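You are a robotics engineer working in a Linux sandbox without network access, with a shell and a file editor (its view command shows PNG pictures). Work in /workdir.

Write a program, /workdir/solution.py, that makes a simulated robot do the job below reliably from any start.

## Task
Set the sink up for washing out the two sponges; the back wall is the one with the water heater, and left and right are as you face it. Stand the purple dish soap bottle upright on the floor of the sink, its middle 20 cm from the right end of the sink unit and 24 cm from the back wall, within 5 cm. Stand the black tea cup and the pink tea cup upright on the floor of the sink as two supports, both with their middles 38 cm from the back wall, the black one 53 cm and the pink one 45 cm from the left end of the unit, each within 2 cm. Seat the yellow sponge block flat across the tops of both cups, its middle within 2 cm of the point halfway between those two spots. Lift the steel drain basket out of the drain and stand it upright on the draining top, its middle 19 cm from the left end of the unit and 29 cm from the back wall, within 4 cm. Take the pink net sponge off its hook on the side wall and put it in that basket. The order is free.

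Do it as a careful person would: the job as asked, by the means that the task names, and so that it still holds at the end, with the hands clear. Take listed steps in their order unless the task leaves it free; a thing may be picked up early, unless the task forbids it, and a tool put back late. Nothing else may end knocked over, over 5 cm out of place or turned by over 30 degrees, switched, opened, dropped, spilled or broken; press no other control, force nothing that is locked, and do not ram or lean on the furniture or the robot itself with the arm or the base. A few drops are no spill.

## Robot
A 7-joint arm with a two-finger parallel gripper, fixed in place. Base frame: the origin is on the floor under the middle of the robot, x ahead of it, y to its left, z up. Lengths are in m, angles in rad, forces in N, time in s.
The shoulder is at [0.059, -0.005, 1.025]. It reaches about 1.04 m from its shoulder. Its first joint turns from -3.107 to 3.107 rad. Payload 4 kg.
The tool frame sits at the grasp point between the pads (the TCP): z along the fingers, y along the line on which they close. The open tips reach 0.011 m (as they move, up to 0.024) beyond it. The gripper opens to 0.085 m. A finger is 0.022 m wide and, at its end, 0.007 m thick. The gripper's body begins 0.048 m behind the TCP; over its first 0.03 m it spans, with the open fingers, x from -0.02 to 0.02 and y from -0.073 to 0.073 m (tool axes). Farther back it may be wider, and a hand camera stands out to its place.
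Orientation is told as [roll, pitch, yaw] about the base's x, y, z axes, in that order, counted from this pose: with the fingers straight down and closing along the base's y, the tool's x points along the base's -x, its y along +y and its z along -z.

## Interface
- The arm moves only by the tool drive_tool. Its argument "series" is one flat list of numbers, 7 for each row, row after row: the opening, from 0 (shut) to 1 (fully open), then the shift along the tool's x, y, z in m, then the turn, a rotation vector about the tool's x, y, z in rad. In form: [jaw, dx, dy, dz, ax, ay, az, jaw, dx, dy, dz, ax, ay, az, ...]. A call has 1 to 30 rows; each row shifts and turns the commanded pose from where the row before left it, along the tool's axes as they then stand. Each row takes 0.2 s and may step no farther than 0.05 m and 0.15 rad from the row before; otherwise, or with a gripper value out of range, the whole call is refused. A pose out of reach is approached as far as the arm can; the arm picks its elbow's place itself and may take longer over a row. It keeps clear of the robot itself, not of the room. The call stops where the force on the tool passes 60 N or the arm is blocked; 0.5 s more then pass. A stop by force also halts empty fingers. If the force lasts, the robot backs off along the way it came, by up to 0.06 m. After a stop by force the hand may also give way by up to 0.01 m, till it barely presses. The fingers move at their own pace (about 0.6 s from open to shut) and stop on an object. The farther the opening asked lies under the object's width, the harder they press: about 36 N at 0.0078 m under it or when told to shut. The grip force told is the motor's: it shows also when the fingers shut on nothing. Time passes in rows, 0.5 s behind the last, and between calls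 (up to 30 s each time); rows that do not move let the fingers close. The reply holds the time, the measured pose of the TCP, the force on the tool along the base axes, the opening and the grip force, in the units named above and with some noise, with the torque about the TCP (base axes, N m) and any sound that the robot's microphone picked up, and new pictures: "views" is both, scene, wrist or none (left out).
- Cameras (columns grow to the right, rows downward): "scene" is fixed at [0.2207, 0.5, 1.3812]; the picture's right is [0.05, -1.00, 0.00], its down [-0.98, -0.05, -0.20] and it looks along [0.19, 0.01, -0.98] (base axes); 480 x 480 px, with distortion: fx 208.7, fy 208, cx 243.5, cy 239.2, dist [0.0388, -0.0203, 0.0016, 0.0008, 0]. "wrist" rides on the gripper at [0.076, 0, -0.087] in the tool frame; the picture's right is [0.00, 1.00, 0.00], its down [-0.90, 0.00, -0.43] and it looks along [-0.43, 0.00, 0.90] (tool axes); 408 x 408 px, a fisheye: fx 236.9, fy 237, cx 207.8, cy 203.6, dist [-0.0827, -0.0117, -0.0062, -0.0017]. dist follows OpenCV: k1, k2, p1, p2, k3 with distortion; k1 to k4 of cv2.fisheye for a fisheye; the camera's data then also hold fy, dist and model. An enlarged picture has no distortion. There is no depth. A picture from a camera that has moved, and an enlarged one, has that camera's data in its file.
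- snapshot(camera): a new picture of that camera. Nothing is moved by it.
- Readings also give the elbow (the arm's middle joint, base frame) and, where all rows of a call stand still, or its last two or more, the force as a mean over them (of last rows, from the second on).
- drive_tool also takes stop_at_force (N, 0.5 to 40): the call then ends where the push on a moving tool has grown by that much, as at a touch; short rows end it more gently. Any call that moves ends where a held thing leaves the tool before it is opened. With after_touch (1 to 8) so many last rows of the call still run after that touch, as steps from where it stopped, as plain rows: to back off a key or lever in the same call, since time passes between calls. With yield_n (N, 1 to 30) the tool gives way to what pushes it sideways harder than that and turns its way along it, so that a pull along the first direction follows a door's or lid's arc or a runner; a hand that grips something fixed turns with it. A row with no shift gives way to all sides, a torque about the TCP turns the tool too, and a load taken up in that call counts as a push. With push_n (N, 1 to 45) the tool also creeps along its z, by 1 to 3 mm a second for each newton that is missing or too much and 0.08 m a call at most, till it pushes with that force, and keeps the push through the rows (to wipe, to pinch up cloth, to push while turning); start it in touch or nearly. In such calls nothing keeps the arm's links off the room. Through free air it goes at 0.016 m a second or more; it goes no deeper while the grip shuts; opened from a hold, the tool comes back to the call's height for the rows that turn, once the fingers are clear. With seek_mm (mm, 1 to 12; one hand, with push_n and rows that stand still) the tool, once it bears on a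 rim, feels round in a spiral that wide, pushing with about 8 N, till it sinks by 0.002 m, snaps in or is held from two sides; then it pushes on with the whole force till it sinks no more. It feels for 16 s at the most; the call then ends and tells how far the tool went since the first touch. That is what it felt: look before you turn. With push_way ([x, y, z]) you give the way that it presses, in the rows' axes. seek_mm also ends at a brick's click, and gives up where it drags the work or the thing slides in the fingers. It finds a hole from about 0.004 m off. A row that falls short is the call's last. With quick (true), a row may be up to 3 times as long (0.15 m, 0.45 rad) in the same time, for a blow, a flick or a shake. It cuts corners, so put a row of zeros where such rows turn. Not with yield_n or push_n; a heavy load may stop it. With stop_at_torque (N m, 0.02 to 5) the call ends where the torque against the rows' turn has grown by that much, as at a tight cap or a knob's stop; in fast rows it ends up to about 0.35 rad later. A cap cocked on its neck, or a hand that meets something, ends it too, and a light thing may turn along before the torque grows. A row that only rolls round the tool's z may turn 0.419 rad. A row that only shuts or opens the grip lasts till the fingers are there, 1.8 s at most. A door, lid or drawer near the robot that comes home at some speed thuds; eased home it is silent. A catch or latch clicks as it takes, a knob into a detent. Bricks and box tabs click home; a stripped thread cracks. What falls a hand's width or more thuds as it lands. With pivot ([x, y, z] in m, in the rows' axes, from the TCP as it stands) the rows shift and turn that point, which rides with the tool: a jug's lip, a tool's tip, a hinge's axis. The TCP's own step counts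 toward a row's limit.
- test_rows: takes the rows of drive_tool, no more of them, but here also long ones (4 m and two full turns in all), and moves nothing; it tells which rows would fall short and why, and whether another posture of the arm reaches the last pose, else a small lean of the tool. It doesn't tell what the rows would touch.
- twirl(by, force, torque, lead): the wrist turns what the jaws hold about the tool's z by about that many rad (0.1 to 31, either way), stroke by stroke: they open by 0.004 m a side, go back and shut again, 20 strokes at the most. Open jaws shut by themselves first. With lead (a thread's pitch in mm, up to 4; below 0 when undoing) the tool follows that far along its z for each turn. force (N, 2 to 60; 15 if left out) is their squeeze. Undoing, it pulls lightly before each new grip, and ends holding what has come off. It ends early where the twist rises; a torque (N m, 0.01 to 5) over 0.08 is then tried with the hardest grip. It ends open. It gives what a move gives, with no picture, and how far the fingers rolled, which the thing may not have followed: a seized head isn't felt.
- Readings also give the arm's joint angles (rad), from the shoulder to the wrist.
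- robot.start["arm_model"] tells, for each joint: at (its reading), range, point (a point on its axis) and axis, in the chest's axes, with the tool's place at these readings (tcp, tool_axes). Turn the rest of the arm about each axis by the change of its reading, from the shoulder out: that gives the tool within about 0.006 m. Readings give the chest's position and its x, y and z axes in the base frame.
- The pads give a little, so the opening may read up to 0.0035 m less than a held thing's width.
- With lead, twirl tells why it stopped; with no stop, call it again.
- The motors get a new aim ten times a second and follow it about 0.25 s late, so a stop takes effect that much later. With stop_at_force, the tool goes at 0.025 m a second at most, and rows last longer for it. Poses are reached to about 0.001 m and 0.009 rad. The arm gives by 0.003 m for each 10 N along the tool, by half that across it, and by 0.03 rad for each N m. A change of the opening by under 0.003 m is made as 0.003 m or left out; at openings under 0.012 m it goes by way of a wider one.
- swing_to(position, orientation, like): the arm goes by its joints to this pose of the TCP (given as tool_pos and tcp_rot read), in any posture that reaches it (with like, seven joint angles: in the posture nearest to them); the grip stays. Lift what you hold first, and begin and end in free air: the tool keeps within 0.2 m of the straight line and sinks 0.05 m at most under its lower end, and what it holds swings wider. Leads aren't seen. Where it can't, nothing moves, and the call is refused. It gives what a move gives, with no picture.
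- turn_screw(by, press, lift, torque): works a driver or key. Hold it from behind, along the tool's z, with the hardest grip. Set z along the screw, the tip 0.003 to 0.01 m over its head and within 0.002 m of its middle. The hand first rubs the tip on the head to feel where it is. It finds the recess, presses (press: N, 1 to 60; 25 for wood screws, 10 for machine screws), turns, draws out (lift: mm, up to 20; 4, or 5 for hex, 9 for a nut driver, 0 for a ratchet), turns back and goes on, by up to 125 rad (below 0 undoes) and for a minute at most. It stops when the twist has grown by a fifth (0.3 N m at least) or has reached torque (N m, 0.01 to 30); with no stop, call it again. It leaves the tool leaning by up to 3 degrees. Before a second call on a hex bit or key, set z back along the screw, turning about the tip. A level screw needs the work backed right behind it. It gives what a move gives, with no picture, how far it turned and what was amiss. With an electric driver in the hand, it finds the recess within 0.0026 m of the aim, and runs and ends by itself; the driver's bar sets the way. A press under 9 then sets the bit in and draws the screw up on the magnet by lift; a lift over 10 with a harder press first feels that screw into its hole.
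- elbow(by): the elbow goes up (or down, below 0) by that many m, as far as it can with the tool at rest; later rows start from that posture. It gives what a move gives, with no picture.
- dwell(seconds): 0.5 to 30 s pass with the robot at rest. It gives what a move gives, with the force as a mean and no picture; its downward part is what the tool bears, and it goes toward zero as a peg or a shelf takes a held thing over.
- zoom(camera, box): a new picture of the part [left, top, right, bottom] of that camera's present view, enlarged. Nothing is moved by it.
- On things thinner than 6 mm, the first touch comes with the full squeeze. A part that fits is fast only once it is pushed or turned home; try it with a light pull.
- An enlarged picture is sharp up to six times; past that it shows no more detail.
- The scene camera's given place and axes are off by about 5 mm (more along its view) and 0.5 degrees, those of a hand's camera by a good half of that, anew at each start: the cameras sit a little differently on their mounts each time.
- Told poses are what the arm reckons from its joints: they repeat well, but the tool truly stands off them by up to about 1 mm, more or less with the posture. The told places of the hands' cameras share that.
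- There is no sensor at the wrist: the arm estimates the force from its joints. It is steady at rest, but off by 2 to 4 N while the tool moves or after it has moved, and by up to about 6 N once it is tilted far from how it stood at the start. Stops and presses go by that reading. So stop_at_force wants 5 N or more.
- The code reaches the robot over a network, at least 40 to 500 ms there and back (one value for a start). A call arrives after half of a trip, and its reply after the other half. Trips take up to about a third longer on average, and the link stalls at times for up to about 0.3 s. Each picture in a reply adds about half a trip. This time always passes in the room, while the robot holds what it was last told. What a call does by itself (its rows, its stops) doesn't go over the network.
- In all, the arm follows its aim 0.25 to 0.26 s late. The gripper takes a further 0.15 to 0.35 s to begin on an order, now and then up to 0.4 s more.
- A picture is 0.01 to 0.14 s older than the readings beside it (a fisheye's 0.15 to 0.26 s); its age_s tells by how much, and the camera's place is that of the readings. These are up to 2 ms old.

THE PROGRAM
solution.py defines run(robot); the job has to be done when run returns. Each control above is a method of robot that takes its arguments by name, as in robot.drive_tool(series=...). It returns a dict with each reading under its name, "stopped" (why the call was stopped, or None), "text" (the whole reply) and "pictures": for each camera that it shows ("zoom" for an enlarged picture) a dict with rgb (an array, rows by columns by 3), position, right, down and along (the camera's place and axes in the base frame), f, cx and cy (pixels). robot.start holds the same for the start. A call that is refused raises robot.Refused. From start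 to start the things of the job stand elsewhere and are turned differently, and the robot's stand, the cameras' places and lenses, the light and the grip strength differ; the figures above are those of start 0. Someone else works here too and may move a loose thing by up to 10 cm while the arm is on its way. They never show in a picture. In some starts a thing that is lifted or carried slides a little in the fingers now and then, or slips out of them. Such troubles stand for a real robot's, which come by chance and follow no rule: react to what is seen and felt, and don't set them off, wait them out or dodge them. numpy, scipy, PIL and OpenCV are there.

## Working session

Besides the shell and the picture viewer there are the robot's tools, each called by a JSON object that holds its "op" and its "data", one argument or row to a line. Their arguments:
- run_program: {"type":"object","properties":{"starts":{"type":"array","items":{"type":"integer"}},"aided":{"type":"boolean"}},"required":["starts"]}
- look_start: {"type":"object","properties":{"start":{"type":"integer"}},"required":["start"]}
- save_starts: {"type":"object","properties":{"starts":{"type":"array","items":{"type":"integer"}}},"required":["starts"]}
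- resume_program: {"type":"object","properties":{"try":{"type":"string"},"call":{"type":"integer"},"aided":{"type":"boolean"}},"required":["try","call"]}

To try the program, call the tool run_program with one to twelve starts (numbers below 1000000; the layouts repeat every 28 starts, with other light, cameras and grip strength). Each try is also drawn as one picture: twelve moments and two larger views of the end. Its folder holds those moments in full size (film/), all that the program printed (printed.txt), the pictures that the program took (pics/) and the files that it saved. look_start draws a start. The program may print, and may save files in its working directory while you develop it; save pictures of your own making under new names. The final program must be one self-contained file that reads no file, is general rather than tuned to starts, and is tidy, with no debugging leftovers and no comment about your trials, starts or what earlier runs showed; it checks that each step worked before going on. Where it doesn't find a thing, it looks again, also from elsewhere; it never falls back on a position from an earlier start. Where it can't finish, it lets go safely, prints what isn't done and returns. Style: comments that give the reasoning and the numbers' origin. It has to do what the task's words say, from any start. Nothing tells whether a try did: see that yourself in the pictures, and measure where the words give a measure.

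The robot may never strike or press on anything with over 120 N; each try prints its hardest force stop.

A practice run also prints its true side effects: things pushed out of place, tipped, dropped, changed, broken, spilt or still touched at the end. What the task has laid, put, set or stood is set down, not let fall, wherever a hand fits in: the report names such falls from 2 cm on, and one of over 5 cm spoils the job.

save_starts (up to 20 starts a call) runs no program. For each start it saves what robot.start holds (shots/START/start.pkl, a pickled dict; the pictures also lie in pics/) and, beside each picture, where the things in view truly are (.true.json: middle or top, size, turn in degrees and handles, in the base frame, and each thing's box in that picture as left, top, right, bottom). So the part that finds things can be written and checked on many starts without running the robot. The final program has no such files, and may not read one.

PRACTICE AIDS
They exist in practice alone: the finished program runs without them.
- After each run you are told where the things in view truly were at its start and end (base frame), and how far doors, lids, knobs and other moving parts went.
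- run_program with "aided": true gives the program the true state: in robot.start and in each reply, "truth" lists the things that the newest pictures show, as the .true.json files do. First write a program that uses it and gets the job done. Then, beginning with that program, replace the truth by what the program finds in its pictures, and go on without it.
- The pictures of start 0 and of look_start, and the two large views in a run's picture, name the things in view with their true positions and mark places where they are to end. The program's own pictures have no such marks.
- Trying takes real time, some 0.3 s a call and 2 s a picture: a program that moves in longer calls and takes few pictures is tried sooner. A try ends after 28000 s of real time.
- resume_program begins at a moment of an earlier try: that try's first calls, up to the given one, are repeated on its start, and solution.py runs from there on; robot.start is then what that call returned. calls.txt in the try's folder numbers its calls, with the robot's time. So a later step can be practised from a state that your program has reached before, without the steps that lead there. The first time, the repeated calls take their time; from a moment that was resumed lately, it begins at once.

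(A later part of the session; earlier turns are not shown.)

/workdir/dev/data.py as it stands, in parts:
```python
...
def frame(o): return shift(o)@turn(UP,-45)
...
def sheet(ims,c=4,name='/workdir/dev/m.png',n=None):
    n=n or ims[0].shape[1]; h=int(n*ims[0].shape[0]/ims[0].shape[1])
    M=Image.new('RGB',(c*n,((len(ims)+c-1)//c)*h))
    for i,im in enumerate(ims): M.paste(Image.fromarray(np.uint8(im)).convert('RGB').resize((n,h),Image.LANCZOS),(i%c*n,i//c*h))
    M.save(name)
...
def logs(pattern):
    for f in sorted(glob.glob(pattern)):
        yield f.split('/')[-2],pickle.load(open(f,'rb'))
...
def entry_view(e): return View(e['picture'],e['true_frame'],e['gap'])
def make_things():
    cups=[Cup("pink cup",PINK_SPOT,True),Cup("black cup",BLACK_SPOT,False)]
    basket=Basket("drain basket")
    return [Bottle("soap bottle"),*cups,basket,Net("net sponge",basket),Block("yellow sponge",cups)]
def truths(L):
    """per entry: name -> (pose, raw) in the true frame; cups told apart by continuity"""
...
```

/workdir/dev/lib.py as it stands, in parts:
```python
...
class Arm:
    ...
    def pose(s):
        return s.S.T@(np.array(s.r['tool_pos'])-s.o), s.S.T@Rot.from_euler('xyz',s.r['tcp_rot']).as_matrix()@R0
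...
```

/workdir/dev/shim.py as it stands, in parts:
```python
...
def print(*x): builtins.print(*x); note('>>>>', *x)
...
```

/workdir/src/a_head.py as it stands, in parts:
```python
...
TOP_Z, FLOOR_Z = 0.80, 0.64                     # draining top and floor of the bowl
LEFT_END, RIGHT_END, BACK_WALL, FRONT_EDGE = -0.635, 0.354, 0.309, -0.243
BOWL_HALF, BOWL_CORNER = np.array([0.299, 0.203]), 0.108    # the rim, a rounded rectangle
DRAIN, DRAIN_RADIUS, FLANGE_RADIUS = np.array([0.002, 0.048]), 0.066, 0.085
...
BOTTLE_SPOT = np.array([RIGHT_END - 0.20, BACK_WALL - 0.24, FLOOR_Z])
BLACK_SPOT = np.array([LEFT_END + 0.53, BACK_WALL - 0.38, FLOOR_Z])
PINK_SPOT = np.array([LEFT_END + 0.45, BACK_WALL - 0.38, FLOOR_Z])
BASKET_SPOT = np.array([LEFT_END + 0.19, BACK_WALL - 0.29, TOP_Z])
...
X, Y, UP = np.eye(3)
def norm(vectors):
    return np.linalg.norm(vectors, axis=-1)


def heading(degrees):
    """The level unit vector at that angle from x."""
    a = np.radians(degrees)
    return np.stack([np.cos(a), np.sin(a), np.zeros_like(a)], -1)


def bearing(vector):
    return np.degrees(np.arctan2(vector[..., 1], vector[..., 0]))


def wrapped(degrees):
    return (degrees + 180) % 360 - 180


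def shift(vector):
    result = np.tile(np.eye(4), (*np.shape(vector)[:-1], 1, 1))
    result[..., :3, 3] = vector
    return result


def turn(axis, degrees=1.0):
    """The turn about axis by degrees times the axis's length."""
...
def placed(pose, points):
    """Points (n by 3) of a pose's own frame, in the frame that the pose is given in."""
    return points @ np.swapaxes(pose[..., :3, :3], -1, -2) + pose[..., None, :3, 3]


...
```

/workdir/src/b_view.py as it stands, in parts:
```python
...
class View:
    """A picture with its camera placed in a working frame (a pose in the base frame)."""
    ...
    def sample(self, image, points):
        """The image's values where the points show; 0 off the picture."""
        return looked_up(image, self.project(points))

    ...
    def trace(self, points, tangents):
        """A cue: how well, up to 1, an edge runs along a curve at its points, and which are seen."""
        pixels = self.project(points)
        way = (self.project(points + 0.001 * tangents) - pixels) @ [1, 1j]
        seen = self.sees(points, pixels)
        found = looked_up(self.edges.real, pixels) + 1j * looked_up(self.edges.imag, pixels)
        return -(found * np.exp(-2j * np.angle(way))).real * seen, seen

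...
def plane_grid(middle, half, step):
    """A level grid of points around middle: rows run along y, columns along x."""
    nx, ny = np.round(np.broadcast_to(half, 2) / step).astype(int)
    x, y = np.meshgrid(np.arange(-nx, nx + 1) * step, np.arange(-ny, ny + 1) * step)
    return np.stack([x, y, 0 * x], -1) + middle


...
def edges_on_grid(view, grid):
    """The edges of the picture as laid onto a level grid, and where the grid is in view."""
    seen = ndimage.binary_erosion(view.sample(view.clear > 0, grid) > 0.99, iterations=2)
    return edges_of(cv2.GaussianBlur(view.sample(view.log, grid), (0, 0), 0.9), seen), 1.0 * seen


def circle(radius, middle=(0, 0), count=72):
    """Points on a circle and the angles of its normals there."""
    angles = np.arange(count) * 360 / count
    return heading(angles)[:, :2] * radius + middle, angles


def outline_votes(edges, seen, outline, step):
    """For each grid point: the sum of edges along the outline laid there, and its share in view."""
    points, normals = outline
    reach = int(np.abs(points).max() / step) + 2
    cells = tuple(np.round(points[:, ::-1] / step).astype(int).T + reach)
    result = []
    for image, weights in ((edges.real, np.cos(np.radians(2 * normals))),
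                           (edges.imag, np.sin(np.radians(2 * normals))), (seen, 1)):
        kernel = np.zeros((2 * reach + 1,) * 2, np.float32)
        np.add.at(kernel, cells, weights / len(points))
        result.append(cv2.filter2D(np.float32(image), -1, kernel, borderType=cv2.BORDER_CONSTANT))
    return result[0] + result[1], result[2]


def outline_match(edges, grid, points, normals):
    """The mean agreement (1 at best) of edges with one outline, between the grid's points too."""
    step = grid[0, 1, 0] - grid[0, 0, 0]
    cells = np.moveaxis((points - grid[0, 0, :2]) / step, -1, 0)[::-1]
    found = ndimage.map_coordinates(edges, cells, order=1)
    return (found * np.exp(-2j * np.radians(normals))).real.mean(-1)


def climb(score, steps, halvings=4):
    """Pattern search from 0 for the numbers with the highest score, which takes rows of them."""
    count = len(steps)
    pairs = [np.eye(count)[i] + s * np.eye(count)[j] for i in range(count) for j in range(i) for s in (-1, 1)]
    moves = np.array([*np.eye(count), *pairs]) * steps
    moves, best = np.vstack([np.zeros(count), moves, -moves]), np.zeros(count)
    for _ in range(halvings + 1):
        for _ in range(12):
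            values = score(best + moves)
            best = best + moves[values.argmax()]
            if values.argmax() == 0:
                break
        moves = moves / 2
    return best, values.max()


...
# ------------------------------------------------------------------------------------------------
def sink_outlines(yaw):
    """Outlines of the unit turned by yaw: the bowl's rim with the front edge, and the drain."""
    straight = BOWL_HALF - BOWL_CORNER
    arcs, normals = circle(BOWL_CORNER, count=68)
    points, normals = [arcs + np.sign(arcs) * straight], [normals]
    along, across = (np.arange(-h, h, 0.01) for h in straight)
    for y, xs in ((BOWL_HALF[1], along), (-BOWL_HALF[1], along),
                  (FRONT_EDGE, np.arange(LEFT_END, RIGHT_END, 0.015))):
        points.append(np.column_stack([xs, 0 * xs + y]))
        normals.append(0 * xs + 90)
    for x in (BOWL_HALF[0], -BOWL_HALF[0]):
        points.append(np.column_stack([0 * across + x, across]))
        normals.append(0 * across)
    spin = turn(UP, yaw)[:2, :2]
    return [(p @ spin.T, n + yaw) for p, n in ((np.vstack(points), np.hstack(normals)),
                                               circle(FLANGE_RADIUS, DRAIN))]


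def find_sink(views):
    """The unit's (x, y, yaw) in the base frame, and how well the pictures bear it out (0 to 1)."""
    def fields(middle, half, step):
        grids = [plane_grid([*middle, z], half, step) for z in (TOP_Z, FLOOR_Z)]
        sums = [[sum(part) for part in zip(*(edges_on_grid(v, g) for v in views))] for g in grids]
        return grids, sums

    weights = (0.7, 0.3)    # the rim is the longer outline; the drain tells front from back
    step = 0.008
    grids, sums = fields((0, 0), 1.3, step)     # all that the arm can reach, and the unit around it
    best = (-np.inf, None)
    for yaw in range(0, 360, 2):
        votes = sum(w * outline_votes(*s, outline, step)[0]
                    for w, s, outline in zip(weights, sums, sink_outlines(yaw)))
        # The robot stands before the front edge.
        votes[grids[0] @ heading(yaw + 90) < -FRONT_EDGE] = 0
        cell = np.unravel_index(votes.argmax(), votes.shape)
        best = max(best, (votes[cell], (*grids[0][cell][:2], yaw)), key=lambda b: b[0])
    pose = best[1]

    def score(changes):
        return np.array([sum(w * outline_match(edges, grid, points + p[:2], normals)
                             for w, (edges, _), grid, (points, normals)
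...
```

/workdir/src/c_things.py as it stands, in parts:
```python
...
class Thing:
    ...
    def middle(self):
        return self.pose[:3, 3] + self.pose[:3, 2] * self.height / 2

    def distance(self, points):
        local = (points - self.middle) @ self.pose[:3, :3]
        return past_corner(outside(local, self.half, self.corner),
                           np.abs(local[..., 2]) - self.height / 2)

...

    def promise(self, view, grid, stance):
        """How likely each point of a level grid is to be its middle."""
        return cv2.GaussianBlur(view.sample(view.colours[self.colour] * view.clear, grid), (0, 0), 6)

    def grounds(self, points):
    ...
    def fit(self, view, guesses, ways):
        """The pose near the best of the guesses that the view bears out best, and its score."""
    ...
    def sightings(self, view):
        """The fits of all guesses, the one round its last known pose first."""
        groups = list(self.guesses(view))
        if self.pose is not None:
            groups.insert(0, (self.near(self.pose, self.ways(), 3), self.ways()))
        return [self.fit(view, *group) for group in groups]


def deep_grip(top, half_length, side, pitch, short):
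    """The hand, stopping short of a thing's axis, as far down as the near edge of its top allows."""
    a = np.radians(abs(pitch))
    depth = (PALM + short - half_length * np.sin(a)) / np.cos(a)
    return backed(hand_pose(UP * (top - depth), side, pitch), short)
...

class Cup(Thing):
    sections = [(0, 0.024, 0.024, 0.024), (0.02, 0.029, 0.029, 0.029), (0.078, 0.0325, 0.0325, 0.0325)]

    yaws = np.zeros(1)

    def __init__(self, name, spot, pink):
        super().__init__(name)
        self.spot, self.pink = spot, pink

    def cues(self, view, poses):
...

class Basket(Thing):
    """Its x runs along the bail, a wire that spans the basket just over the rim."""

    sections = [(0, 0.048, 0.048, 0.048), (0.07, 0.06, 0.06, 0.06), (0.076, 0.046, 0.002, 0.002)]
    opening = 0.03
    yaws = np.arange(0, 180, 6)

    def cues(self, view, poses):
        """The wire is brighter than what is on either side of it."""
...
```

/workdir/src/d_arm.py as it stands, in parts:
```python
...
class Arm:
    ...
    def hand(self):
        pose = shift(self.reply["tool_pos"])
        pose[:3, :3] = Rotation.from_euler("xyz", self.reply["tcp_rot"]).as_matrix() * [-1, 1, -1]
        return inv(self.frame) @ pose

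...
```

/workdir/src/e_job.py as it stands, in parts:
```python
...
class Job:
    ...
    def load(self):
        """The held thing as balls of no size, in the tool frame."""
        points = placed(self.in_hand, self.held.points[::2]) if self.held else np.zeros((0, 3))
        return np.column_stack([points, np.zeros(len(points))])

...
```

```bash
cd /workdir && python dev/troubles.py 01 | grep slid; cat > dev/t_hold.py <<'E'
exec(open('/workdir/dev/data.py').read())
import sys
from collections import defaultdict
D=defaultdict(list)
for name,L in list(logs('/workdir/runs/01[013]*/log.pkl')):
    T=truths(L); TH={t.name:t for t in make_things()}
    for i,(e,t) in enumerate(zip(L,T)):
        if not e['held'] or 'basket' in e['held'] or e['held'] not in t: continue
        th=TH[e['held']]; v=entry_view(e); hand=e['hand']
        ctr=placed(inv(hand),placed(inv(e['true_frame']),np.array([t[th.name][1]['centre']])))[0]
        first=e['tag'].startswith('pick')
        res=[]
        for nd in (1,2):
            ways=np.zeros((2,6)); ways[0,:3]=-.004*UP; ways[1,:3]=.004*np.cross(hand[:3,1],UP)
            if first: ref={} if nd==1 else ref; c0=ctr
            P0=hand@(e['in_hand'] if first else ref[nd])
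            G=shift(np.arange(-3,4 if first else 13)[:,None]*ways[0,:3])@P0
            P,s=th.fit(v,G,ways[:nd])
            if first: ref[nd]=inv(hand)@P
            d=(P-P0)[:3,3]-hand[:3,:3]@(ctr-c0)
            res+=[s,d[2]*1000,d@ways[1,:3]/.004*1000]
        slid=hand[:3,:3]@(ctr-c0)*1000
        D[th.name,e['tag'].split(':')[0]].append(res)
        if norm(slid)>4 or (not first and abs(res[1])>4): print(name,i,th.name,'slid',slid.round(),'err',np.round(res,2))
for k in sorted(D):
    a=np.array(D[k]); print('%-14s %-6s n=%2d'%(*k,len(a)),'1d score %.2f/%.2f dz %.1f max %.1f'%(a[:,0].min(),np.median(a[:,0]),a[:,1].mean(),abs(a[:,1]).max()),'| 2d %.2f'%a[:,3].min(),a[:,4:].mean(0).round(1),abs(a[:,4:]).max(0).round(1))
E
python dev/t_hold.py; python - <<'E'
import pickle,numpy as np
O=pickle.load(open('/tmp/find.pkl','rb'))
r=[(round(float(s),2),o['run'][-2:],o['i'],P[:3,3].round(2).tolist()) for o in O if 'basket' in o['name'] and o['true'] is not None for P,s in o['res'] if np.linalg.norm((P-o['true'])[:3,3])>.03]
print(sorted(r)[::-1][:8])
E
```

```text
    8 carry:soap bottle slid [ 0.  0. -7.] tilt 1
    8 carry:soap bottle slid [-2.  0. -5.] tilt 1
    21 lift:black cup slid [  2.  -0. -36.] tilt 0
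    8 carry:soap bottle slid [ -0.  -0. -10.] tilt 3
010_start6 8 soap bottle slid [ 1.  0. -7.] err [ 0.34 -3.19  0.11  0.33 -2.69  0.11]
011_start10 8 soap bottle slid [-2.  1. -5.] err [ 0.3  -2.36  0.89  0.34 -0.36  1.89]
011_start10 15 pink cup slid [-1. -1. -0.] err [0.47 4.1  0.39 0.47 4.1  0.39]
011_start11 14 pink cup slid [-0.  0.  0.] err [ 0.48  8.8   0.2   0.55 -0.7  -0.3 ]
011_start11 15 pink cup slid [ 0. -0. -0.] err [ 0.44 18.09 -0.32  0.47  1.59 -0.32]
011_start11 22 black cup slid [-0. -0. -0.] err [  0.29 -13.7    0.15   0.41 -12.2   -0.35]
011_start12 15 pink cup slid [ 0.  1. -0.] err [ 0.33  4.6   0.09  0.46  1.1  -0.41]
011_start13 23 black cup slid [ 0.  1. -0.] err [  0.45  -5.09   0.48   0.62 -10.09  -0.52]
011_start13 24 black cup slid [-0.  1.  0.] err [  0.27 -20.4    0.59   0.43 -10.9   -0.41]
011_start14 14 pink cup slid [-0. -0. -0.] err [ 0.54 11.9   0.    0.54  0.4   0.  ]
011_start15 8 soap bottle slid [-0.  0. -5.] err [ 0.41 -1.7   0.56  0.45 -1.2   1.06]
011_start15 14 pink cup slid [-0.  0. -1.] err [  0.45 -18.     0.29   0.44  -4.5    0.29]
011_start15 15 pink cup slid [-0.  1. -0.] err [  0.4  -32.41   0.51   0.42  -3.41   1.01]
011_start16 14 pink cup slid [ 0. -0.  0.] err [ 0.49  8.4  -0.39  0.46 -0.1  -0.39]
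011_start16 15 pink cup slid [-1. -0.  0.] err [0.44 7.51 0.33 0.46 1.51 1.33]
011_start16 21 black cup slid [-0. -0.  0.] err [ 0.49  9.3   0.03  0.53 -0.7  -0.47]
011_start16 22 black cup slid [ 0.  1. -0.] err [ 0.34 -4.2   0.04  0.38 -0.7   0.04]
011_start17 15 pink cup slid [ 0. -0.  1.] err [  0.43   4.41  -0.49   0.47 -21.09  -1.49]
011_start17 21 black cup slid [  2.  -0. -36.] err [ 0.53  0.9  -1.69  0.73  1.9  -1.69]
011_start17 22 black cup slid [  0.   1. -36.] err [0.44 1.22 0.11 0.59 1.22 0.61]
011_start18 8 soap bottle slid [ 0.  0. -1.] err [ 0.24  5.41 -0.05  0.26  3.41  0.45]
013_start20 15 pink cup slid [-0. -0.  1.] err [ 0.38 11.49 -0.06  0.5  -2.01 -0.06]
013_start20 35 net sponge slid [ 0. -0.  0.] err [ 0.27  4.48  0.11  0.4  -0.02  0.61]
013_start20 36 net sponge slid [ 0.  0. -1.] err [ 0.28  7.78  0.02  0.56 -8.22 -5.98]
013_start21 15 pink cup slid [-1.  0. -0.] err [  0.27 -47.6    1.11   0.49   9.9    0.61]
013_start21 42 yellow sponge slid [-1.  1. -3.] err [ 0.48 -4.1   0.82  0.69 -3.1   1.32]
013_start22 8 soap bottle slid [ -0.  -1. -10.] err [ 0.38 -0.09 -0.58  0.43  4.91  1.92]
013_start22 9 soap bottle slid [  0.  -0. -11.] err [ 0.39  0.56 -0.42  0.45  4.56  1.58]
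013_start22 15 pink cup slid [-0.  0. -0.] err [  0.41 -12.2    0.32   0.47 -12.7    0.82]
013_start22 44 yellow sponge slid [-1.  0. -4.] err [ 0.46  1.7   0.63  0.6  -3.3   0.63]
013_start22 45 yellow sponge slid [ 0.  0. -4.] err [ 0.48  2.1  -0.24  0.61 -4.9  -0.24]
013_start23 14 pink cup slid [-0. -0.  1.] err [  0.4  -44.5    0.03   0.41 -32.     0.03]
013_start23 15 pink cup slid [-0. -1. -0.] err [ 0.34 12.3  -0.3   0.35  9.3  -0.3 ]
013_start23 22 black cup slid [ 0.  0. -0.] err [ 0.2  22.1   0.1   0.26 -2.4   1.6 ]
013_start24 15 pink cup slid [-0. -0.  1.] err [  0.42  -5.9    0.07   0.45 -16.9    0.57]
013_start24 43 yellow sponge slid [ 1. -0. -3.] err [ 0.48  4.8   0.8   0.61  6.8  -3.2 ]
013_start25 14 pink cup slid [0. 0. 0.] err [ 0.35  4.29 -0.02  0.51  5.29 -0.02]
013_start25 15 pink cup slid [-0.  0.  0.] err [ 0.29 11.71  0.44  0.49  7.21  0.44]
013_start25 42 yellow sponge slid [-0. -1. -4.] err [ 0.51 10.5   0.07  0.7  -1.5   0.57]
013_start25 43 yellow sponge slid [ 1. -1. -4.] err [ 0.51 11.3  -1.01  0.7  -1.2  -1.01]
black cup      carry  n=18 1d score 0.20/0.31 dz -1.3 max 22.1 | 2d 0.26 [-3.   0.3] [12.2  1.8]
black cup      lift   n=18 1d score 0.28/0.45 dz 0.3 max 9.3 | 2d 0.36 [-0.4 -0. ] [10.1  1.7]
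black cup      pick   n=18 1d score 0.27/0.44 dz 1.9 max 15.0 | 2d 0.34 [ 2.9 -1.3] [13.  4.]
net sponge     carry  n= 7 1d score 0.28/0.34 dz 0.7 max 7.8 | 2d 0.38 [-5.6 -3.1] [10.4  7.4]
net sponge     lift   n=15 1d score 0.26/0.29 dz 0.4 max 4.5 | 2d 0.35 [-2.7 -1.6] [14.1  8. ]
net sponge     pick   n= 7 1d score 0.22/0.26 dz 11.9 max 15.5 | 2d 0.35 [ 0.9 -7.4] [14.  16.5]
pink cup       carry  n=18 1d score 0.27/0.41 dz -0.5 max 47.6 | 2d 0.35 [-0.3  0.2] [21.1  2. ]
pink cup       lift   n=18 1d score 0.35/0.44 dz -1.3 max 44.5 | 2d 0.41 [-2.7 -0.1] [32.   1.2]
pink cup       pick   n=18 1d score 0.33/0.42 dz 4.0 max 19.0 | 2d 0.37 [ 4.7 -1.4] [16.5  4. ]
soap bottle    carry  n=19 1d score 0.11/0.30 dz -0.6 max 5.4 | 2d 0.16 [0.4 0.6] [8.3 5.5]
soap bottle    lift   n=18 1d score 0.12/0.28 dz 0.2 max 1.8 | 2d 0.14 [-0.3  0. ] [12.8  5.5]
soap bottle    pick   n=18 1d score 0.11/0.29 dz 2.8 max 9.5 | 2d 0.15 [-1.4 -2.1] [11.5  8. ]
yellow sponge  carry  n= 7 1d score 0.46/0.51 dz 2.3 max 11.3 | 2d 0.57 [-0.2 -0.7] [6.8 3.2]
yellow sponge  lift   n= 7 1d score 0.46/0.51 dz -0.0 max 10.5 | 2d 0.56 [-2.2  0.1] [4.3 1.3]
yellow sponge  pick   n= 7 1d score 0.42/0.52 dz -6.6 max 13.5 | 2d 0.54 [-1.4 -3. ] [6.5 6.5]
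[(0.5, '22', 0, [0.31, -0.16, 0.8]), (0.49, '22', 47, [0.31, -0.16, 0.8]), (0.49, '18', 0, [0.31, -0.17, 0.8]), (0.44, '16', 0, [0.31, -0.16, 0.8]), (0.43, '25', 45, [0.31, -0.16, 0.8]), (0.43, '20', 45, [0.31, -0.16, 0.8]), (0.43, '20', 0, [0.31, -0.16, 0.8]), (0.43, '19', 0, [0.31, -0.15, 0.8])]
```

```bash
cd /workdir && cat > dev/t_hold.py <<'E'
exec(open('/workdir/dev/data.py').read())
import sys
from collections import defaultdict
D=defaultdict(list)
class Grasp:
    def __init__(self, thing, view, hand):
        top = placed(thing.pose, thing.points)[:, 2].max() - 0.008
        grid = plane_grid([*thing.middle[:2], top], 0.056, 0.0008)
        self.edges = edges_on_grid(view, grid)[0] * (thing.distance(grid) < 0.005)
        self.grid = placed(inv(hand), grid)
    def slide(self, view, hand):
        ways = np.array([-UP, np.cross(hand[:3, 1], UP)])
        def likeness(rows):
            out=[]
            for r in rows:
                e,seen=edges_on_grid(view, placed(hand, self.grid) + r @ ways)
                out.append((self.edges.conj() * e).real.sum() / np.sqrt((abs(self.edges) ** 2).sum()*(abs(e*(self.edges!=0))**2).sum()+1e-9))
            return np.array(out)
        rows = np.outer(np.arange(0, 0.05, 0.002), [1, 0])
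        start = rows[likeness(rows).argmax()]
        change, score = climb(lambda r: likeness(start + r), [0.002, 0.001], 1)
        return (start + change) @ ways, score
for name,L in list(logs('/workdir/runs/01[013]*/log.pkl')):
    T=truths(L); TH={t.name:t for t in make_things()}
    for i,(e,t) in enumerate(zip(L,T)):
        if not e['held'] or e['held'] not in t: continue
        th=TH[e['held']]; v=entry_view(e); hand=e['hand']
        ctr=placed(inv(hand),placed(inv(e['true_frame']),np.array([t[th.name][1]['centre']])))[0]
        if e['tag'].startswith('pick'):
            th.pose=hand@e['in_hand']; G=Grasp(th,v,hand); c0=ctr; continue
        t0=time.time(); d,s=G.slide(v,hand); d=d*1000
        slid=hand[:3,:3]@(ctr-c0)*1000; err=d-slid
        D[th.name,e['tag'].split(':')[0]].append([s,err[2],norm(err[:2]),time.time()-t0])
        if norm(slid)>3 or norm(err)>4: print(name,i,th.name,'slid',slid.round(),'est',d.round(),round(s,2))
for k in sorted(D):
    a=np.array(D[k]); print('%-14s %-6s n=%2d'%(*k,len(a)),'score %.2f/%.2f'%(a[:,0].min(),np.median(a[:,0])),abs(a[:,1:]).max(0).round(1))
E
python dev/t_hold.py
```

```text
010_start6 8 soap bottle slid [ 1.  0. -7.] est [ 0. -1. -2.] 0.33
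010_start6 29 drain basket slid [ 2. -1. -0.] est [ 0.  0. -6.] 0.43
010_start6 46 yellow sponge slid [-0.  0. -4.] est [-0. -0. -3.] 0.79
010_start6 47 yellow sponge slid [ 0. -1. -3.] est [  1.   0. -10.] 0.37
010_start9 47 yellow sponge slid [ 1. -0. -3.] est [ 0.  0. -4.] 0.71
010_start9 48 yellow sponge slid [ 0. -1. -3.] est [  3.   0. -15.] 0.39
011_start10 8 soap bottle slid [-2.  1. -5.] est [ 0. -1. -6.] 0.22
011_start15 8 soap bottle slid [-0.  0. -5.] est [ 0. -0. -3.] 0.44
011_start17 21 black cup slid [  2.  -0. -36.] est [  0.  -0. -34.] 0.7
011_start17 22 black cup slid [  0.   1. -36.] est [ -0.   0. -35.] 0.61
013_start20 42 yellow sponge slid [ 0.  1. -3.] est [ 0.  0. -4.] 0.74
013_start20 43 yellow sponge slid [ 0.  1. -3.] est [ 0. -0. -9.] 0.47
013_start21 42 yellow sponge slid [-1.  1. -3.] est [ 0.  0. -4.] 0.67
013_start21 43 yellow sponge slid [ 0. -0. -3.] est [  1.   0. -14.] 0.35
013_start22 8 soap bottle slid [ -0.  -1. -10.] est [ 0. -1. -9.] 0.49
013_start22 9 soap bottle slid [  0.  -0. -11.] est [ 0. -1. -8.] 0.48
013_start22 38 net sponge slid [ 1. -2. -3.] est [-1.  0. -5.] 0.15
013_start22 44 yellow sponge slid [-1.  0. -4.] est [ 0.  0. -7.] 0.69
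013_start22 45 yellow sponge slid [ 0.  0. -4.] est [ 0.  0. -9.] 0.44
013_start23 7 soap bottle slid [ 0. -0.  0.] est [ 0.  0. -8.] 0.65
013_start23 28 drain basket slid [ -0.   4. -49.] est [  6.   2. -24.] 0.45
013_start23 29 drain basket slid [ -0.   4. -49.] est [  5.   2. -24.] 0.46
013_start24 42 yellow sponge slid [ 0. -0. -3.] est [ 0. -0. -4.] 0.77
013_start25 42 yellow sponge slid [-0. -1. -4.] est [ 0. -0. -5.] 0.75
013_start25 43 yellow sponge slid [ 1. -1. -4.] est [ 0.  0. -7.] 0.46
black cup      carry  n=18 score 0.45/0.54 [3.8 1.4 0.2]
black cup      lift   n=18 score 0.70/0.90 [2.4 1.4 0.2]
drain basket   carry  n= 7 score 0.29/0.55 [6.  2.2 0.2]
drain basket   lift   n=19 score 0.30/0.56 [25.4  6.4  0.3]
net sponge     carry  n= 7 score 0.15/0.19 [2.5 2.4 0.2]
net sponge     lift   n=15 score 0.28/0.42 [2.9 2.3 0.3]
pink cup       carry  n=18 score 0.60/0.66 [1.5 1.1 0.2]
pink cup       lift   n=18 score 0.78/0.87 [1.2 1.1 0.2]
soap bottle    carry  n=19 score 0.20/0.37 [4.8 2.3 0.2]
soap bottle    lift   n=18 score 0.59/0.71 [8.  1.1 0.3]
yellow sponge  carry  n= 7 score 0.35/0.43 [11.9  2.9  0.3]
yellow sponge  lift   n= 7 score 0.67/0.74 [2.8 1.4 0.2]
```

```bash
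cd /workdir && cat > dev/t_hold2.py <<'E'
exec(open('/workdir/dev/t_hold.py').read().split('for name,L in')[0])
ims=[]
for run,a,b in (('013_start21',41,43),('010_start9',46,48),('013_start23',6,7),('010_start6',6,8)):
    L=pickle.load(open(f'/workdir/runs/{run}/log.pkl','rb')); TH={t.name:t for t in make_things()}
    e=L[a]; th=TH[e['held']]; th.pose=e['hand']@e['in_hand']; G=Grasp(th,entry_view(e),e['hand'])
    for i in (a,b):
        v=entry_view(L[i]); g=placed(L[i]['hand'],G.grid)
        im=v.sample(L[i]['picture']['rgb'],g); ims.append((im/255)**.7*255)
        E=edges_on_grid(v,g)[0]*(G.edges!=0); ims.append(np.repeat(abs(E)[...,None]*255,3,2))
sheet(ims,4,n=330)
E
python dev/t_hold2.py
```

```text
(no output)
```

View /workdir/dev/m.png

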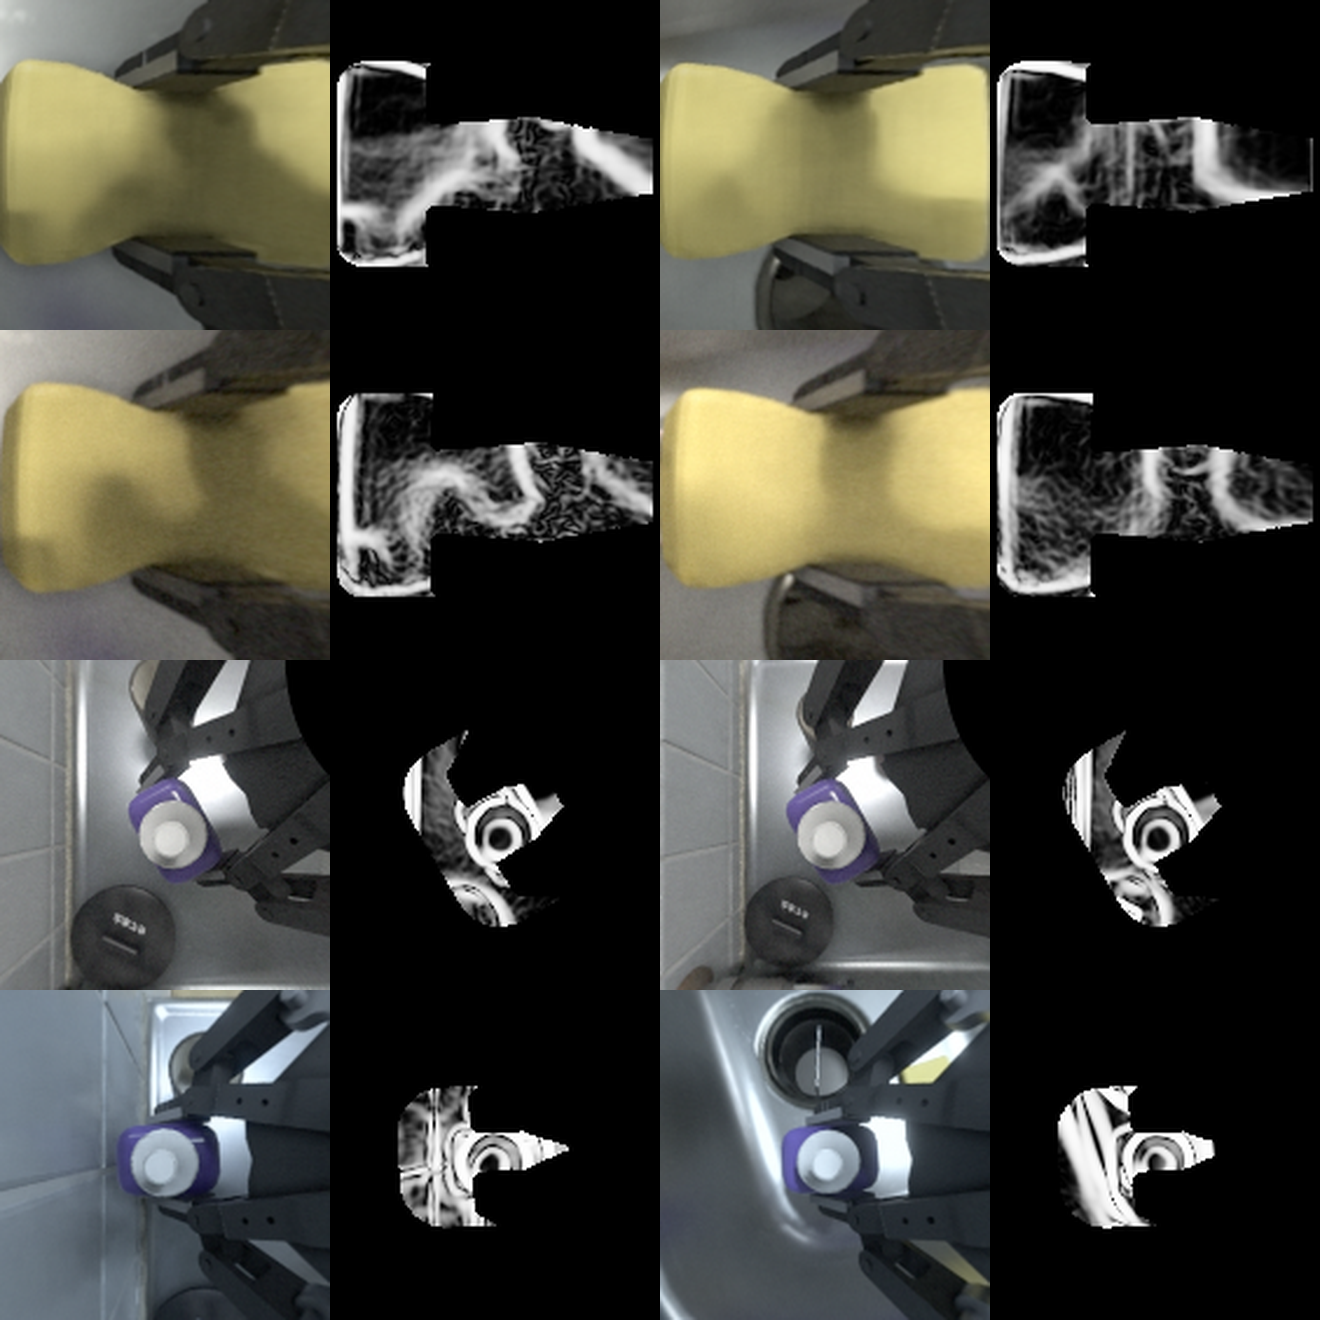

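```bash
cd /workdir && python - <<'E'
p='src/c_things.py'; s=open(p).read()
s=s.replace('''        return [self.fit(view, *group) for group in groups]

''','''        return [self.fit(view, *group) for group in groups]

    def imprint(self, view, grid):
        """What it looks like on a grid, and where that is seen. Shadows leave its colour as it is."""
        return view.sample(view.colours[self.colour], grid) - 0.5, view.sample(view.clear, grid)

''')
s=s.replace('''class Cup(Thing):
''','''class Round(Thing):
    """A thing without a colour of its own, found by its rim."""

    def promise(self, view, grid, stance):
        rims = grid + UP * self.height / 2
        return outline_votes(*edges_on_grid(view, rims), circle(self.corner - 0.002), 0.003)[0]

    def imprint(self, view, grid):
        edges, seen = edges_on_grid(view, grid)
        return edges, seen * (norm(grid - grid.mean((0, 1))) < self.corner + 0.005)


class Cup(Round):
''')
s=s.replace('class Basket(Thing)','class Basket(Round)')
s=s.replace('''    def promise(self, view, grid, stance):
        return outline_votes(*edges_on_grid(view, grid + UP * self.height / 2), circle(0.03), 0.003)[0]

''','').replace('''    def promise(self, view, grid, stance):
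        return outline_votes(*edges_on_grid(view, grid + UP * 0.032), circle(0.06), 0.003)[0]

''','')
s+='''

class Hold:
    """A thing in the fingers. Its looks right after the grip tell later how far it has slid."""

    def __init__(self, thing, hand, view):
        self.thing = thing
        self.pose = self.first_pose = inv(hand) @ thing.pose        # in the tool frame
        # The camera sees little more than its top, which is some 2 cm over the TCP at the most.
        level = min(placed(thing.pose, thing.points)[:, 2].max(), hand[2, 3] + 0.022)
        grid = plane_grid([*thing.middle[:2], level], 0.06, 0.0008)
        self.grid, self.imprint = placed(inv(hand), grid), thing.imprint(view, grid)

    @property
    def slide(self):
        return norm(self.pose[:3, 3] - self.first_pose[:3, 3])

    def update(self, hand, view):
        """Finds the slide, down or along the pads, and gives the likeness with it (1 at best)."""
        ways, (first, first_seen) = np.array([-UP, np.cross(hand[:3, 1], UP)]), self.imprint

        def likeness(slide):
            now, seen = self.thing.imprint(view, placed(hand, self.grid) + slide @ ways)
            a, b = (image.ravel() * (seen * first_seen).ravel() for image in (first, now))
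            return np.vdot(a, b).real / (norm(a) * norm(b) + 1e-9)

        start = max(np.outer(np.arange(0, 0.05, 0.002), [1, 0]), key=likeness)
        change, score = climb(lambda rows: np.array([likeness(start + r) for r in rows]), [0.002, 0.001], 1)
        self.pose = shift((start + change) @ ways @ hand[:3, :3]) @ self.first_pose
        return score
'''
open(p,'w').write(s)
p='dev/t_hold.py'; s=open(p).read()
a=s.index('class Grasp'); b=s.index('for name,L in'); s=s[:a]+s[b:]
s=s.replace('G=Grasp(th,v,hand)','G=Hold(th,hand,v)').replace('d,s=G.slide(v,hand); d=d*1000','s=G.update(hand,v); d=hand[:3,:3]@(G.pose-G.first_pose)[:3,3]*1000')
open(p,'w').write(s)
E
python dev/t_hold.py
```

```text
010_start6 8 soap bottle slid [ 1.  0. -7.] est [ 1. -5.  8.] 0.96
010_start6 29 drain basket slid [ 2. -1. -0.] est [ 0.  0. -5.] 0.39
010_start6 46 yellow sponge slid [-0.  0. -4.] est [ 0.  0. -5.] 0.99
010_start6 47 yellow sponge slid [ 0. -1. -3.] est [-0.  0. -4.] 1.0
010_start9 41 net sponge slid [-1.  1. -1.] est [ 2. -1.  3.] 0.99
010_start9 47 yellow sponge slid [ 1. -0. -3.] est [ 0.  0. -6.] 0.99
010_start9 48 yellow sponge slid [ 0. -1. -3.] est [ 0.  0. -4.] 1.0
011_start10 8 soap bottle slid [-2.  1. -5.] est [ 0. -0. -7.] 0.99
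011_start15 8 soap bottle slid [-0.  0. -5.] est [ 0. -0. -4.] 0.99
011_start17 21 black cup slid [  2.  -0. -36.] est [  0.  -0. -31.] 0.7
011_start17 22 black cup slid [  0.   1. -36.] est [  0.  -0. -34.] 0.6
013_start20 42 yellow sponge slid [ 0.  1. -3.] est [ 0. -0. -5.] 0.99
013_start20 43 yellow sponge slid [ 0.  1. -3.] est [ 0.  0. -4.] 1.0
013_start21 42 yellow sponge slid [-1.  1. -3.] est [-0.  0. -5.] 0.99
013_start21 43 yellow sponge slid [ 0. -0. -3.] est [-0.  0. -4.] 0.99
013_start22 8 soap bottle slid [ -0.  -1. -10.] est [ 0. -1. -8.] 0.97
013_start22 9 soap bottle slid [  0.  -0. -11.] est [ 1. -2. -5.] 0.97
013_start22 38 net sponge slid [ 1. -2. -3.] est [ 2. -1.  1.] 0.99
013_start22 44 yellow sponge slid [-1.  0. -4.] est [ 0.  0. -7.] 0.99
013_start22 45 yellow sponge slid [ 0.  0. -4.] est [-0.  0. -6.] 0.99
013_start23 28 drain basket slid [ -0.   4. -49.] est [  5.   2. -23.] 0.42
013_start23 29 drain basket slid [ -0.   4. -49.] est [  5.   2. -22.] 0.43
013_start24 42 yellow sponge slid [ 0. -0. -3.] est [ 0. -0. -4.] 0.99
013_start25 36 net sponge slid [-0. -1. -1.] est [ 2. -1.  2.] 0.99
013_start25 42 yellow sponge slid [-0. -1. -4.] est [ 1. -0. -6.] 0.99
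013_start25 43 yellow sponge slid [ 1. -1. -4.] est [ 0.  0. -5.] 0.99
black cup      carry  n=18 score 0.43/0.53 [3.8 1.4 0.3]
black cup      lift   n=18 score 0.70/0.89 [5.4 1.4 0.3]
drain basket   carry  n= 7 score 0.23/0.54 [5.  2.2 0.3]
drain basket   lift   n=19 score 0.22/0.57 [27.4  5.7  0.6]
net sponge     carry  n= 7 score 0.99/0.99 [4.1 3.2 0.2]
net sponge     lift   n=15 score 0.99/0.99 [1.3 1.3 0.2]
pink cup       carry  n=18 score 0.60/0.66 [1.5 1.1 0.4]
pink cup       lift   n=18 score 0.79/0.87 [1.4 1.1 0.3]
soap bottle    carry  n=19 score 0.96/0.99 [14.8  5.1  0.3]
soap bottle    lift   n=18 score 1.00/1.00 [1.8 1.1 0.1]
yellow sponge  carry  n= 7 score 0.98/0.99 [1.9 1.7 0.1]
yellow sponge  lift   n= 7 score 0.99/0.99 [3.  1.2 0.1]
```

```bash
cd /workdir && python - <<'E'
p='src/c_things.py'; s=open(p).read()
s=s.replace('''        """Finds the slide, down or along the pads, and gives the likeness with it (1 at best)."""''','''        """Finds the slide, down or along the pads, that makes it look most as it did."""''')
s=s.replace('''            return np.vdot(a, b).real / (norm(a) * norm(b) + 1e-9)
''','''            return np.vdot(a, b).real / (norm(a) * norm(b) + 1e-9) - (slide[0] < 0)
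''')
s=s.replace('''        change, score = climb(lambda rows: np.array([likeness''','''        change, _ = climb(lambda rows: np.array([likeness''').replace('''@ self.first_pose
        return score
''','''@ self.first_pose
''')
open(p,'w').write(s)
p='src/b_view.py'; s=open(p).read()
a=s.index('def outline_match'); b=s.index('def climb'); s=s[:a]+s[b:]
a=s.index('def sink_outlines')
s=s[:a]+'''def sink_outlines(yaw):
    """Outlines of the unit turned by yaw: the bowl's rim with the front edge, and the drain."""
    straight = BOWL_HALF - BOWL_CORNER
    arcs, normals = circle(BOWL_CORNER, count=68)
    points, normals = [arcs + np.sign(arcs) * straight], [normals]
    along, across = (np.arange(-h, h, 0.01) for h in straight)
    for y, xs in ((BOWL_HALF[1], along), (-BOWL_HALF[1], along),
                  (FRONT_EDGE, np.arange(LEFT_END, RIGHT_END, 0.015))):
        points.append(np.column_stack([xs, 0 * xs + y]))
        normals.append(0 * xs + 90)
    for x in (BOWL_HALF[0], -BOWL_HALF[0]):
        points.append(np.column_stack([0 * across + x, across]))
        normals.append(0 * across)
    spin = turn(UP, yaw)[:2, :2]
    return [(p @ spin.T, n + yaw) for p, n in ((np.vstack(points), np.hstack(normals)),
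                                               circle(FLANGE_RADIUS, DRAIN))]


# Each outline's level and weight: the rim is the longer one, the drain tells front from back.
SINK_LEVELS, SINK_WEIGHTS = (TOP_Z, FLOOR_Z), (0.7, 0.3)


def guess_sink(views):
    """The unit's pose, to a centimetre or two, from views in the base frame."""
    step = 0.008
    grids = [plane_grid(UP * z, 1.3, step) for z in SINK_LEVELS]    # the arm's reach and more
    edges = [sum(edges_on_grid(view, grid)[0] for view in views) for grid in grids]
    guesses = []
    for yaw in range(0, 360, 2):
        votes = sum(w * outline_votes(e, o, step) for w, e, o in zip(SINK_WEIGHTS, edges, sink_outlines(yaw)))
        votes[grids[0] @ heading(yaw + 90) < -FRONT_EDGE] = 0       # the robot stands in front of it
        cell = np.unravel_index(votes.argmax(), votes.shape)
        guesses.append((votes[cell], shift(grids[0][cell] * [1, 1, 0]) @ turn(UP, yaw)))
    return max(guesses, key=lambda guess: guess[0])[1]


def fit_sink(view):
    """The unit's pose in a view's frame that is nearly the unit's, and how well it fits (0 to 1)."""
    def poses(rows):
        return shift(rows * [1, 1, 0]) @ turn(UP, rows[..., 2])

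    def score(rows):
        total, frames = 0, poses(rows)
        for weight, z, (points, normals) in zip(SINK_WEIGHTS, SINK_LEVELS, sink_outlines(0)):
            points = placed(frames, np.column_stack([points, np.full(len(points), z)]))
            total += weight * view.trace(points, heading(normals + 90 + rows[:, 2:]))[0].mean(1)
        return total

    rows = (plane_grid(np.zeros(3), 0.021, 0.003) + np.arange(-4, 5).reshape(-1, 1, 1, 1) * UP).reshape(-1, 3)
    start = rows[score(rows).argmax()]
    change, value = climb(lambda changes: score(start + changes), [0.002, 0.002, 0.5], 2)
    return poses(start + change), value
'''
a=s.index('def outline_votes'); b=s.index('def climb')
s=s[:a]+'''def outline_votes(edges, outline, step):
    """For each grid point, the mean agreement of the edges with the outline laid there."""
    points, normals = outline
    reach = int(np.abs(points).max() / step) + 2
    kernel = np.zeros((2 * reach + 1,) * 2, complex)
    cells = tuple(np.round(points[:, ::-1] / step).astype(int).T + reach)
    np.add.at(kernel, cells, np.exp(2j * np.radians(normals)) / len(points))
    return sum(cv2.filter2D(np.float32(part(edges)), -1, np.float32(part(kernel)),
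                            borderType=cv2.BORDER_CONSTANT) for part in (np.real, np.imag))


'''+s[b:]
open(p,'w').write(s)
p='src/c_things.py'; s=open(p).read()
s=s.replace("outline_votes(*edges_on_grid(view, rims), circle(self.corner - 0.002), 0.003)[0]","outline_votes(edges_on_grid(view, rims)[0], circle(self.corner - 0.002), 0.003)")
open(p,'w').write(s)
E
cat > dev/t_sink.py <<'E'
exec(open('/workdir/dev/data.py').read())
from multiprocessing import Pool
cv2.setNumThreads(1)
def err(F,T): d=inv(T)@F; return [d[0,3]*1000,d[1,3]*1000,bearing(d[:3,0])]
def one(s):
    st,T,o=start(s); t0=time.time(); p=st['pictures']['wrist']; g=st['finger_gap']
    F=guess_sink([View(p,np.eye(4),g)]); C,sc=fit_sink(View(p,F,g))
    w=max(fit_sink(View(p,F@W,g))[1] for W in (turn(UP,180),shift([.1,0,0]),shift([0,.06,0]),turn(UP,15)))
    return [*err(F,frame(o)),*err(F@C,frame(o)),sc,w,time.time()-t0]
def two(f):
    L=pickle.load(open(f,'rb')); out=[]
    for i in (0,1):
        e=L[i]; F=e['true_frame']@shift([.01,-.008,0])@turn(UP,-2.3); C,sc=fit_sink(View(e['picture'],F,e['gap'])); out+=[*err(F@C,e['true_frame']),sc]
    return out
with Pool(2) as p:
    a=np.array(p.map(one,range(28))); b=np.array(p.map(two,sorted(glob.glob('/workdir/runs/01[013]*/log.pkl'))))
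for x in(a,b): print(np.round([x.min(0),x.mean(0),x.max(0),x.std(0)],2))
E
python dev/t_sink.py
```

```text
[[ -9.9  -18.38  -5.    -6.5  -10.81  -1.87   0.35   0.26   3.53]
 [ -2.07  -5.4   -1.07  -0.46  -3.96  -0.29   0.51   0.4    4.07]
 [  7.78   9.19   1.     6.22   4.29   1.5    0.67   0.6    4.62]
 [  4.95   7.67   1.81   3.07   3.73   0.76   0.08   0.07   0.31]]
[[-6.69 -2.26 -1.3   0.28 -6.73 -0.9  -0.67  0.66]
 [-0.35  4.29  0.01  0.31  0.4   3.42  0.05  0.71]
 [ 4.23 10.27  0.58  0.32  8.02  7.47  0.58  0.76]
 [ 2.77  3.33  0.43  0.01  3.64  2.29  0.35  0.02]]
```

```bash
cd /workdir && cat > dev/t_sink2.py <<'E'
exec(open('/workdir/dev/data.py').read())
from multiprocessing import Pool
cv2.setNumThreads(1)
def votes(views,o):
    step=.008; grids=[plane_grid(UP*z,1.3,step) for z in SINK_LEVELS]
    edges=[sum(edges_on_grid(v,g)[0] for v in views) for g in grids]; good=bad=0
    for yaw in range(0,360,3):
        V=sum(w*outline_votes(e,ou,step) for w,e,ou in zip(SINK_WEIGHTS,edges,sink_outlines(yaw))); V[grids[0]@heading(yaw+90)<-FRONT_EDGE]=0
        near=(norm(grids[0][...,:2]-o[:2])<.06)&(abs(wrapped(yaw+45))<12)
        good=max(good,(V*near).max()); bad=max(bad,(V*~near).max())
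    return good,bad
def one(s):
    st,T,o=start(s); w=View(st['pictures']['wrist'],np.eye(4),st['finger_gap']); c=View(st['pictures']['scene'],np.eye(4))
    return [*votes([w],o),*votes([w,c],o)]
with Pool(2) as p: a=np.array(p.map(one,range(28)))
print(np.sort(a[:,0]).round(2));print(np.sort(a[:,0]/a[:,1]).round(2)); print(np.sort(a[:,2]/a[:,3]).round(2))
E
python dev/t_sink2.py
```

```text
[0.23 0.28 0.28 0.32 0.35 0.36 0.4  0.42 0.43 0.43 0.44 0.45 0.46 0.49 0.5  0.5  0.5  0.52 0.52 0.53 0.54 0.56 0.57 0.57 0.59 0.6  0.61 0.61]
[1.11 1.13 1.13 1.14 1.16 1.17 1.18 1.2  1.21 1.22 1.23 1.24 1.24 1.24 1.25 1.26 1.26 1.28 1.28 1.29 1.31 1.32 1.32 1.34 1.34 1.37 1.38 1.39]
[1.04 1.22 1.24 1.27 1.28 1.29 1.29 1.29 1.33 1.34 1.34 1.34 1.35 1.35 1.36 1.36 1.37 1.37 1.37 1.37 1.38 1.39 1.4  1.4  1.4  1.41 1.41 1.43]
```

{"op": "look_start", "data": {
  "start": 26
}}

```text
time_s: 0.0
tool_pos: [0.4519, 0.302, 0.9832]
tcp_rot: [0.002, -0.002, 0.0]
wrist_force: [0.0, 0.0, 0.0]
ft_torque: [0.0, 0.0, 0.0]
finger_gap: 0.0853
grasp_force: 0.0
joint angles: [0.475, 0.51, -0.288, 1.41, 0.147, 1.241, 2.365]
elbow: [0.2439, 0.0879, 1.393]
chest position: [0.0002, -0.0001, 1.0248]
chest axes: [[1.0, 0.0004, 0.0], [-0.0004, 1.0, 0.0], [0.0, 0.0, 1.0]]
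pictures: runs/014_start26/pics/000_scene.png, runs/014_start26/pics/000_wrist.png
```

```bash
cd /workdir && python - <<'E'
exec(open('/workdir/dev/data.py').read())
st,T,o=start(26); F=frame(o)
print(placed(F,np.array([BOTTLE_SPOT,BLACK_SPOT,PINK_SPOT,BASKET_SPOT])).round(3))
print(open('runs/014_start26/pics/000_wrist.json').read()[:600])
sheet([np.array(Image.open(f'runs/014_start26/pics/000_{c}.png').convert('RGB')) for c in('scene','wrist')],2,n=900)
R=[]
for s in range(28):
    st,T,o=start(s); R.append(placed(inv(frame(o)),np.array([st['tool_pos']]))[0])
R=np.array(R); print(R.min(0),R.max(0))
E
```

```text
[[0.643 0.219 0.64 ]
 [0.361 0.303 0.64 ]
 [0.304 0.36  0.64 ]
 [0.184 0.607 0.8  ]]
{"position": [0.3757, 0.3022, 1.0706], "right": [-0.0002, 1.0, 0.0009], "down": [0.9026, -0.0002, 0.4306], "along": [0.4306, 0.0009, -0.9026], "f": 236.9, "cx": 207.8, "cy": 203.6, "fy": 237.0, "dist": [-0.0827, -0.0117, -0.0062, -0.0017], "model": "fisheye", "age_s": 0.244}
[-0.4287 -0.3015  0.9828] [ 0.2258 -0.0071  1.0921]
```

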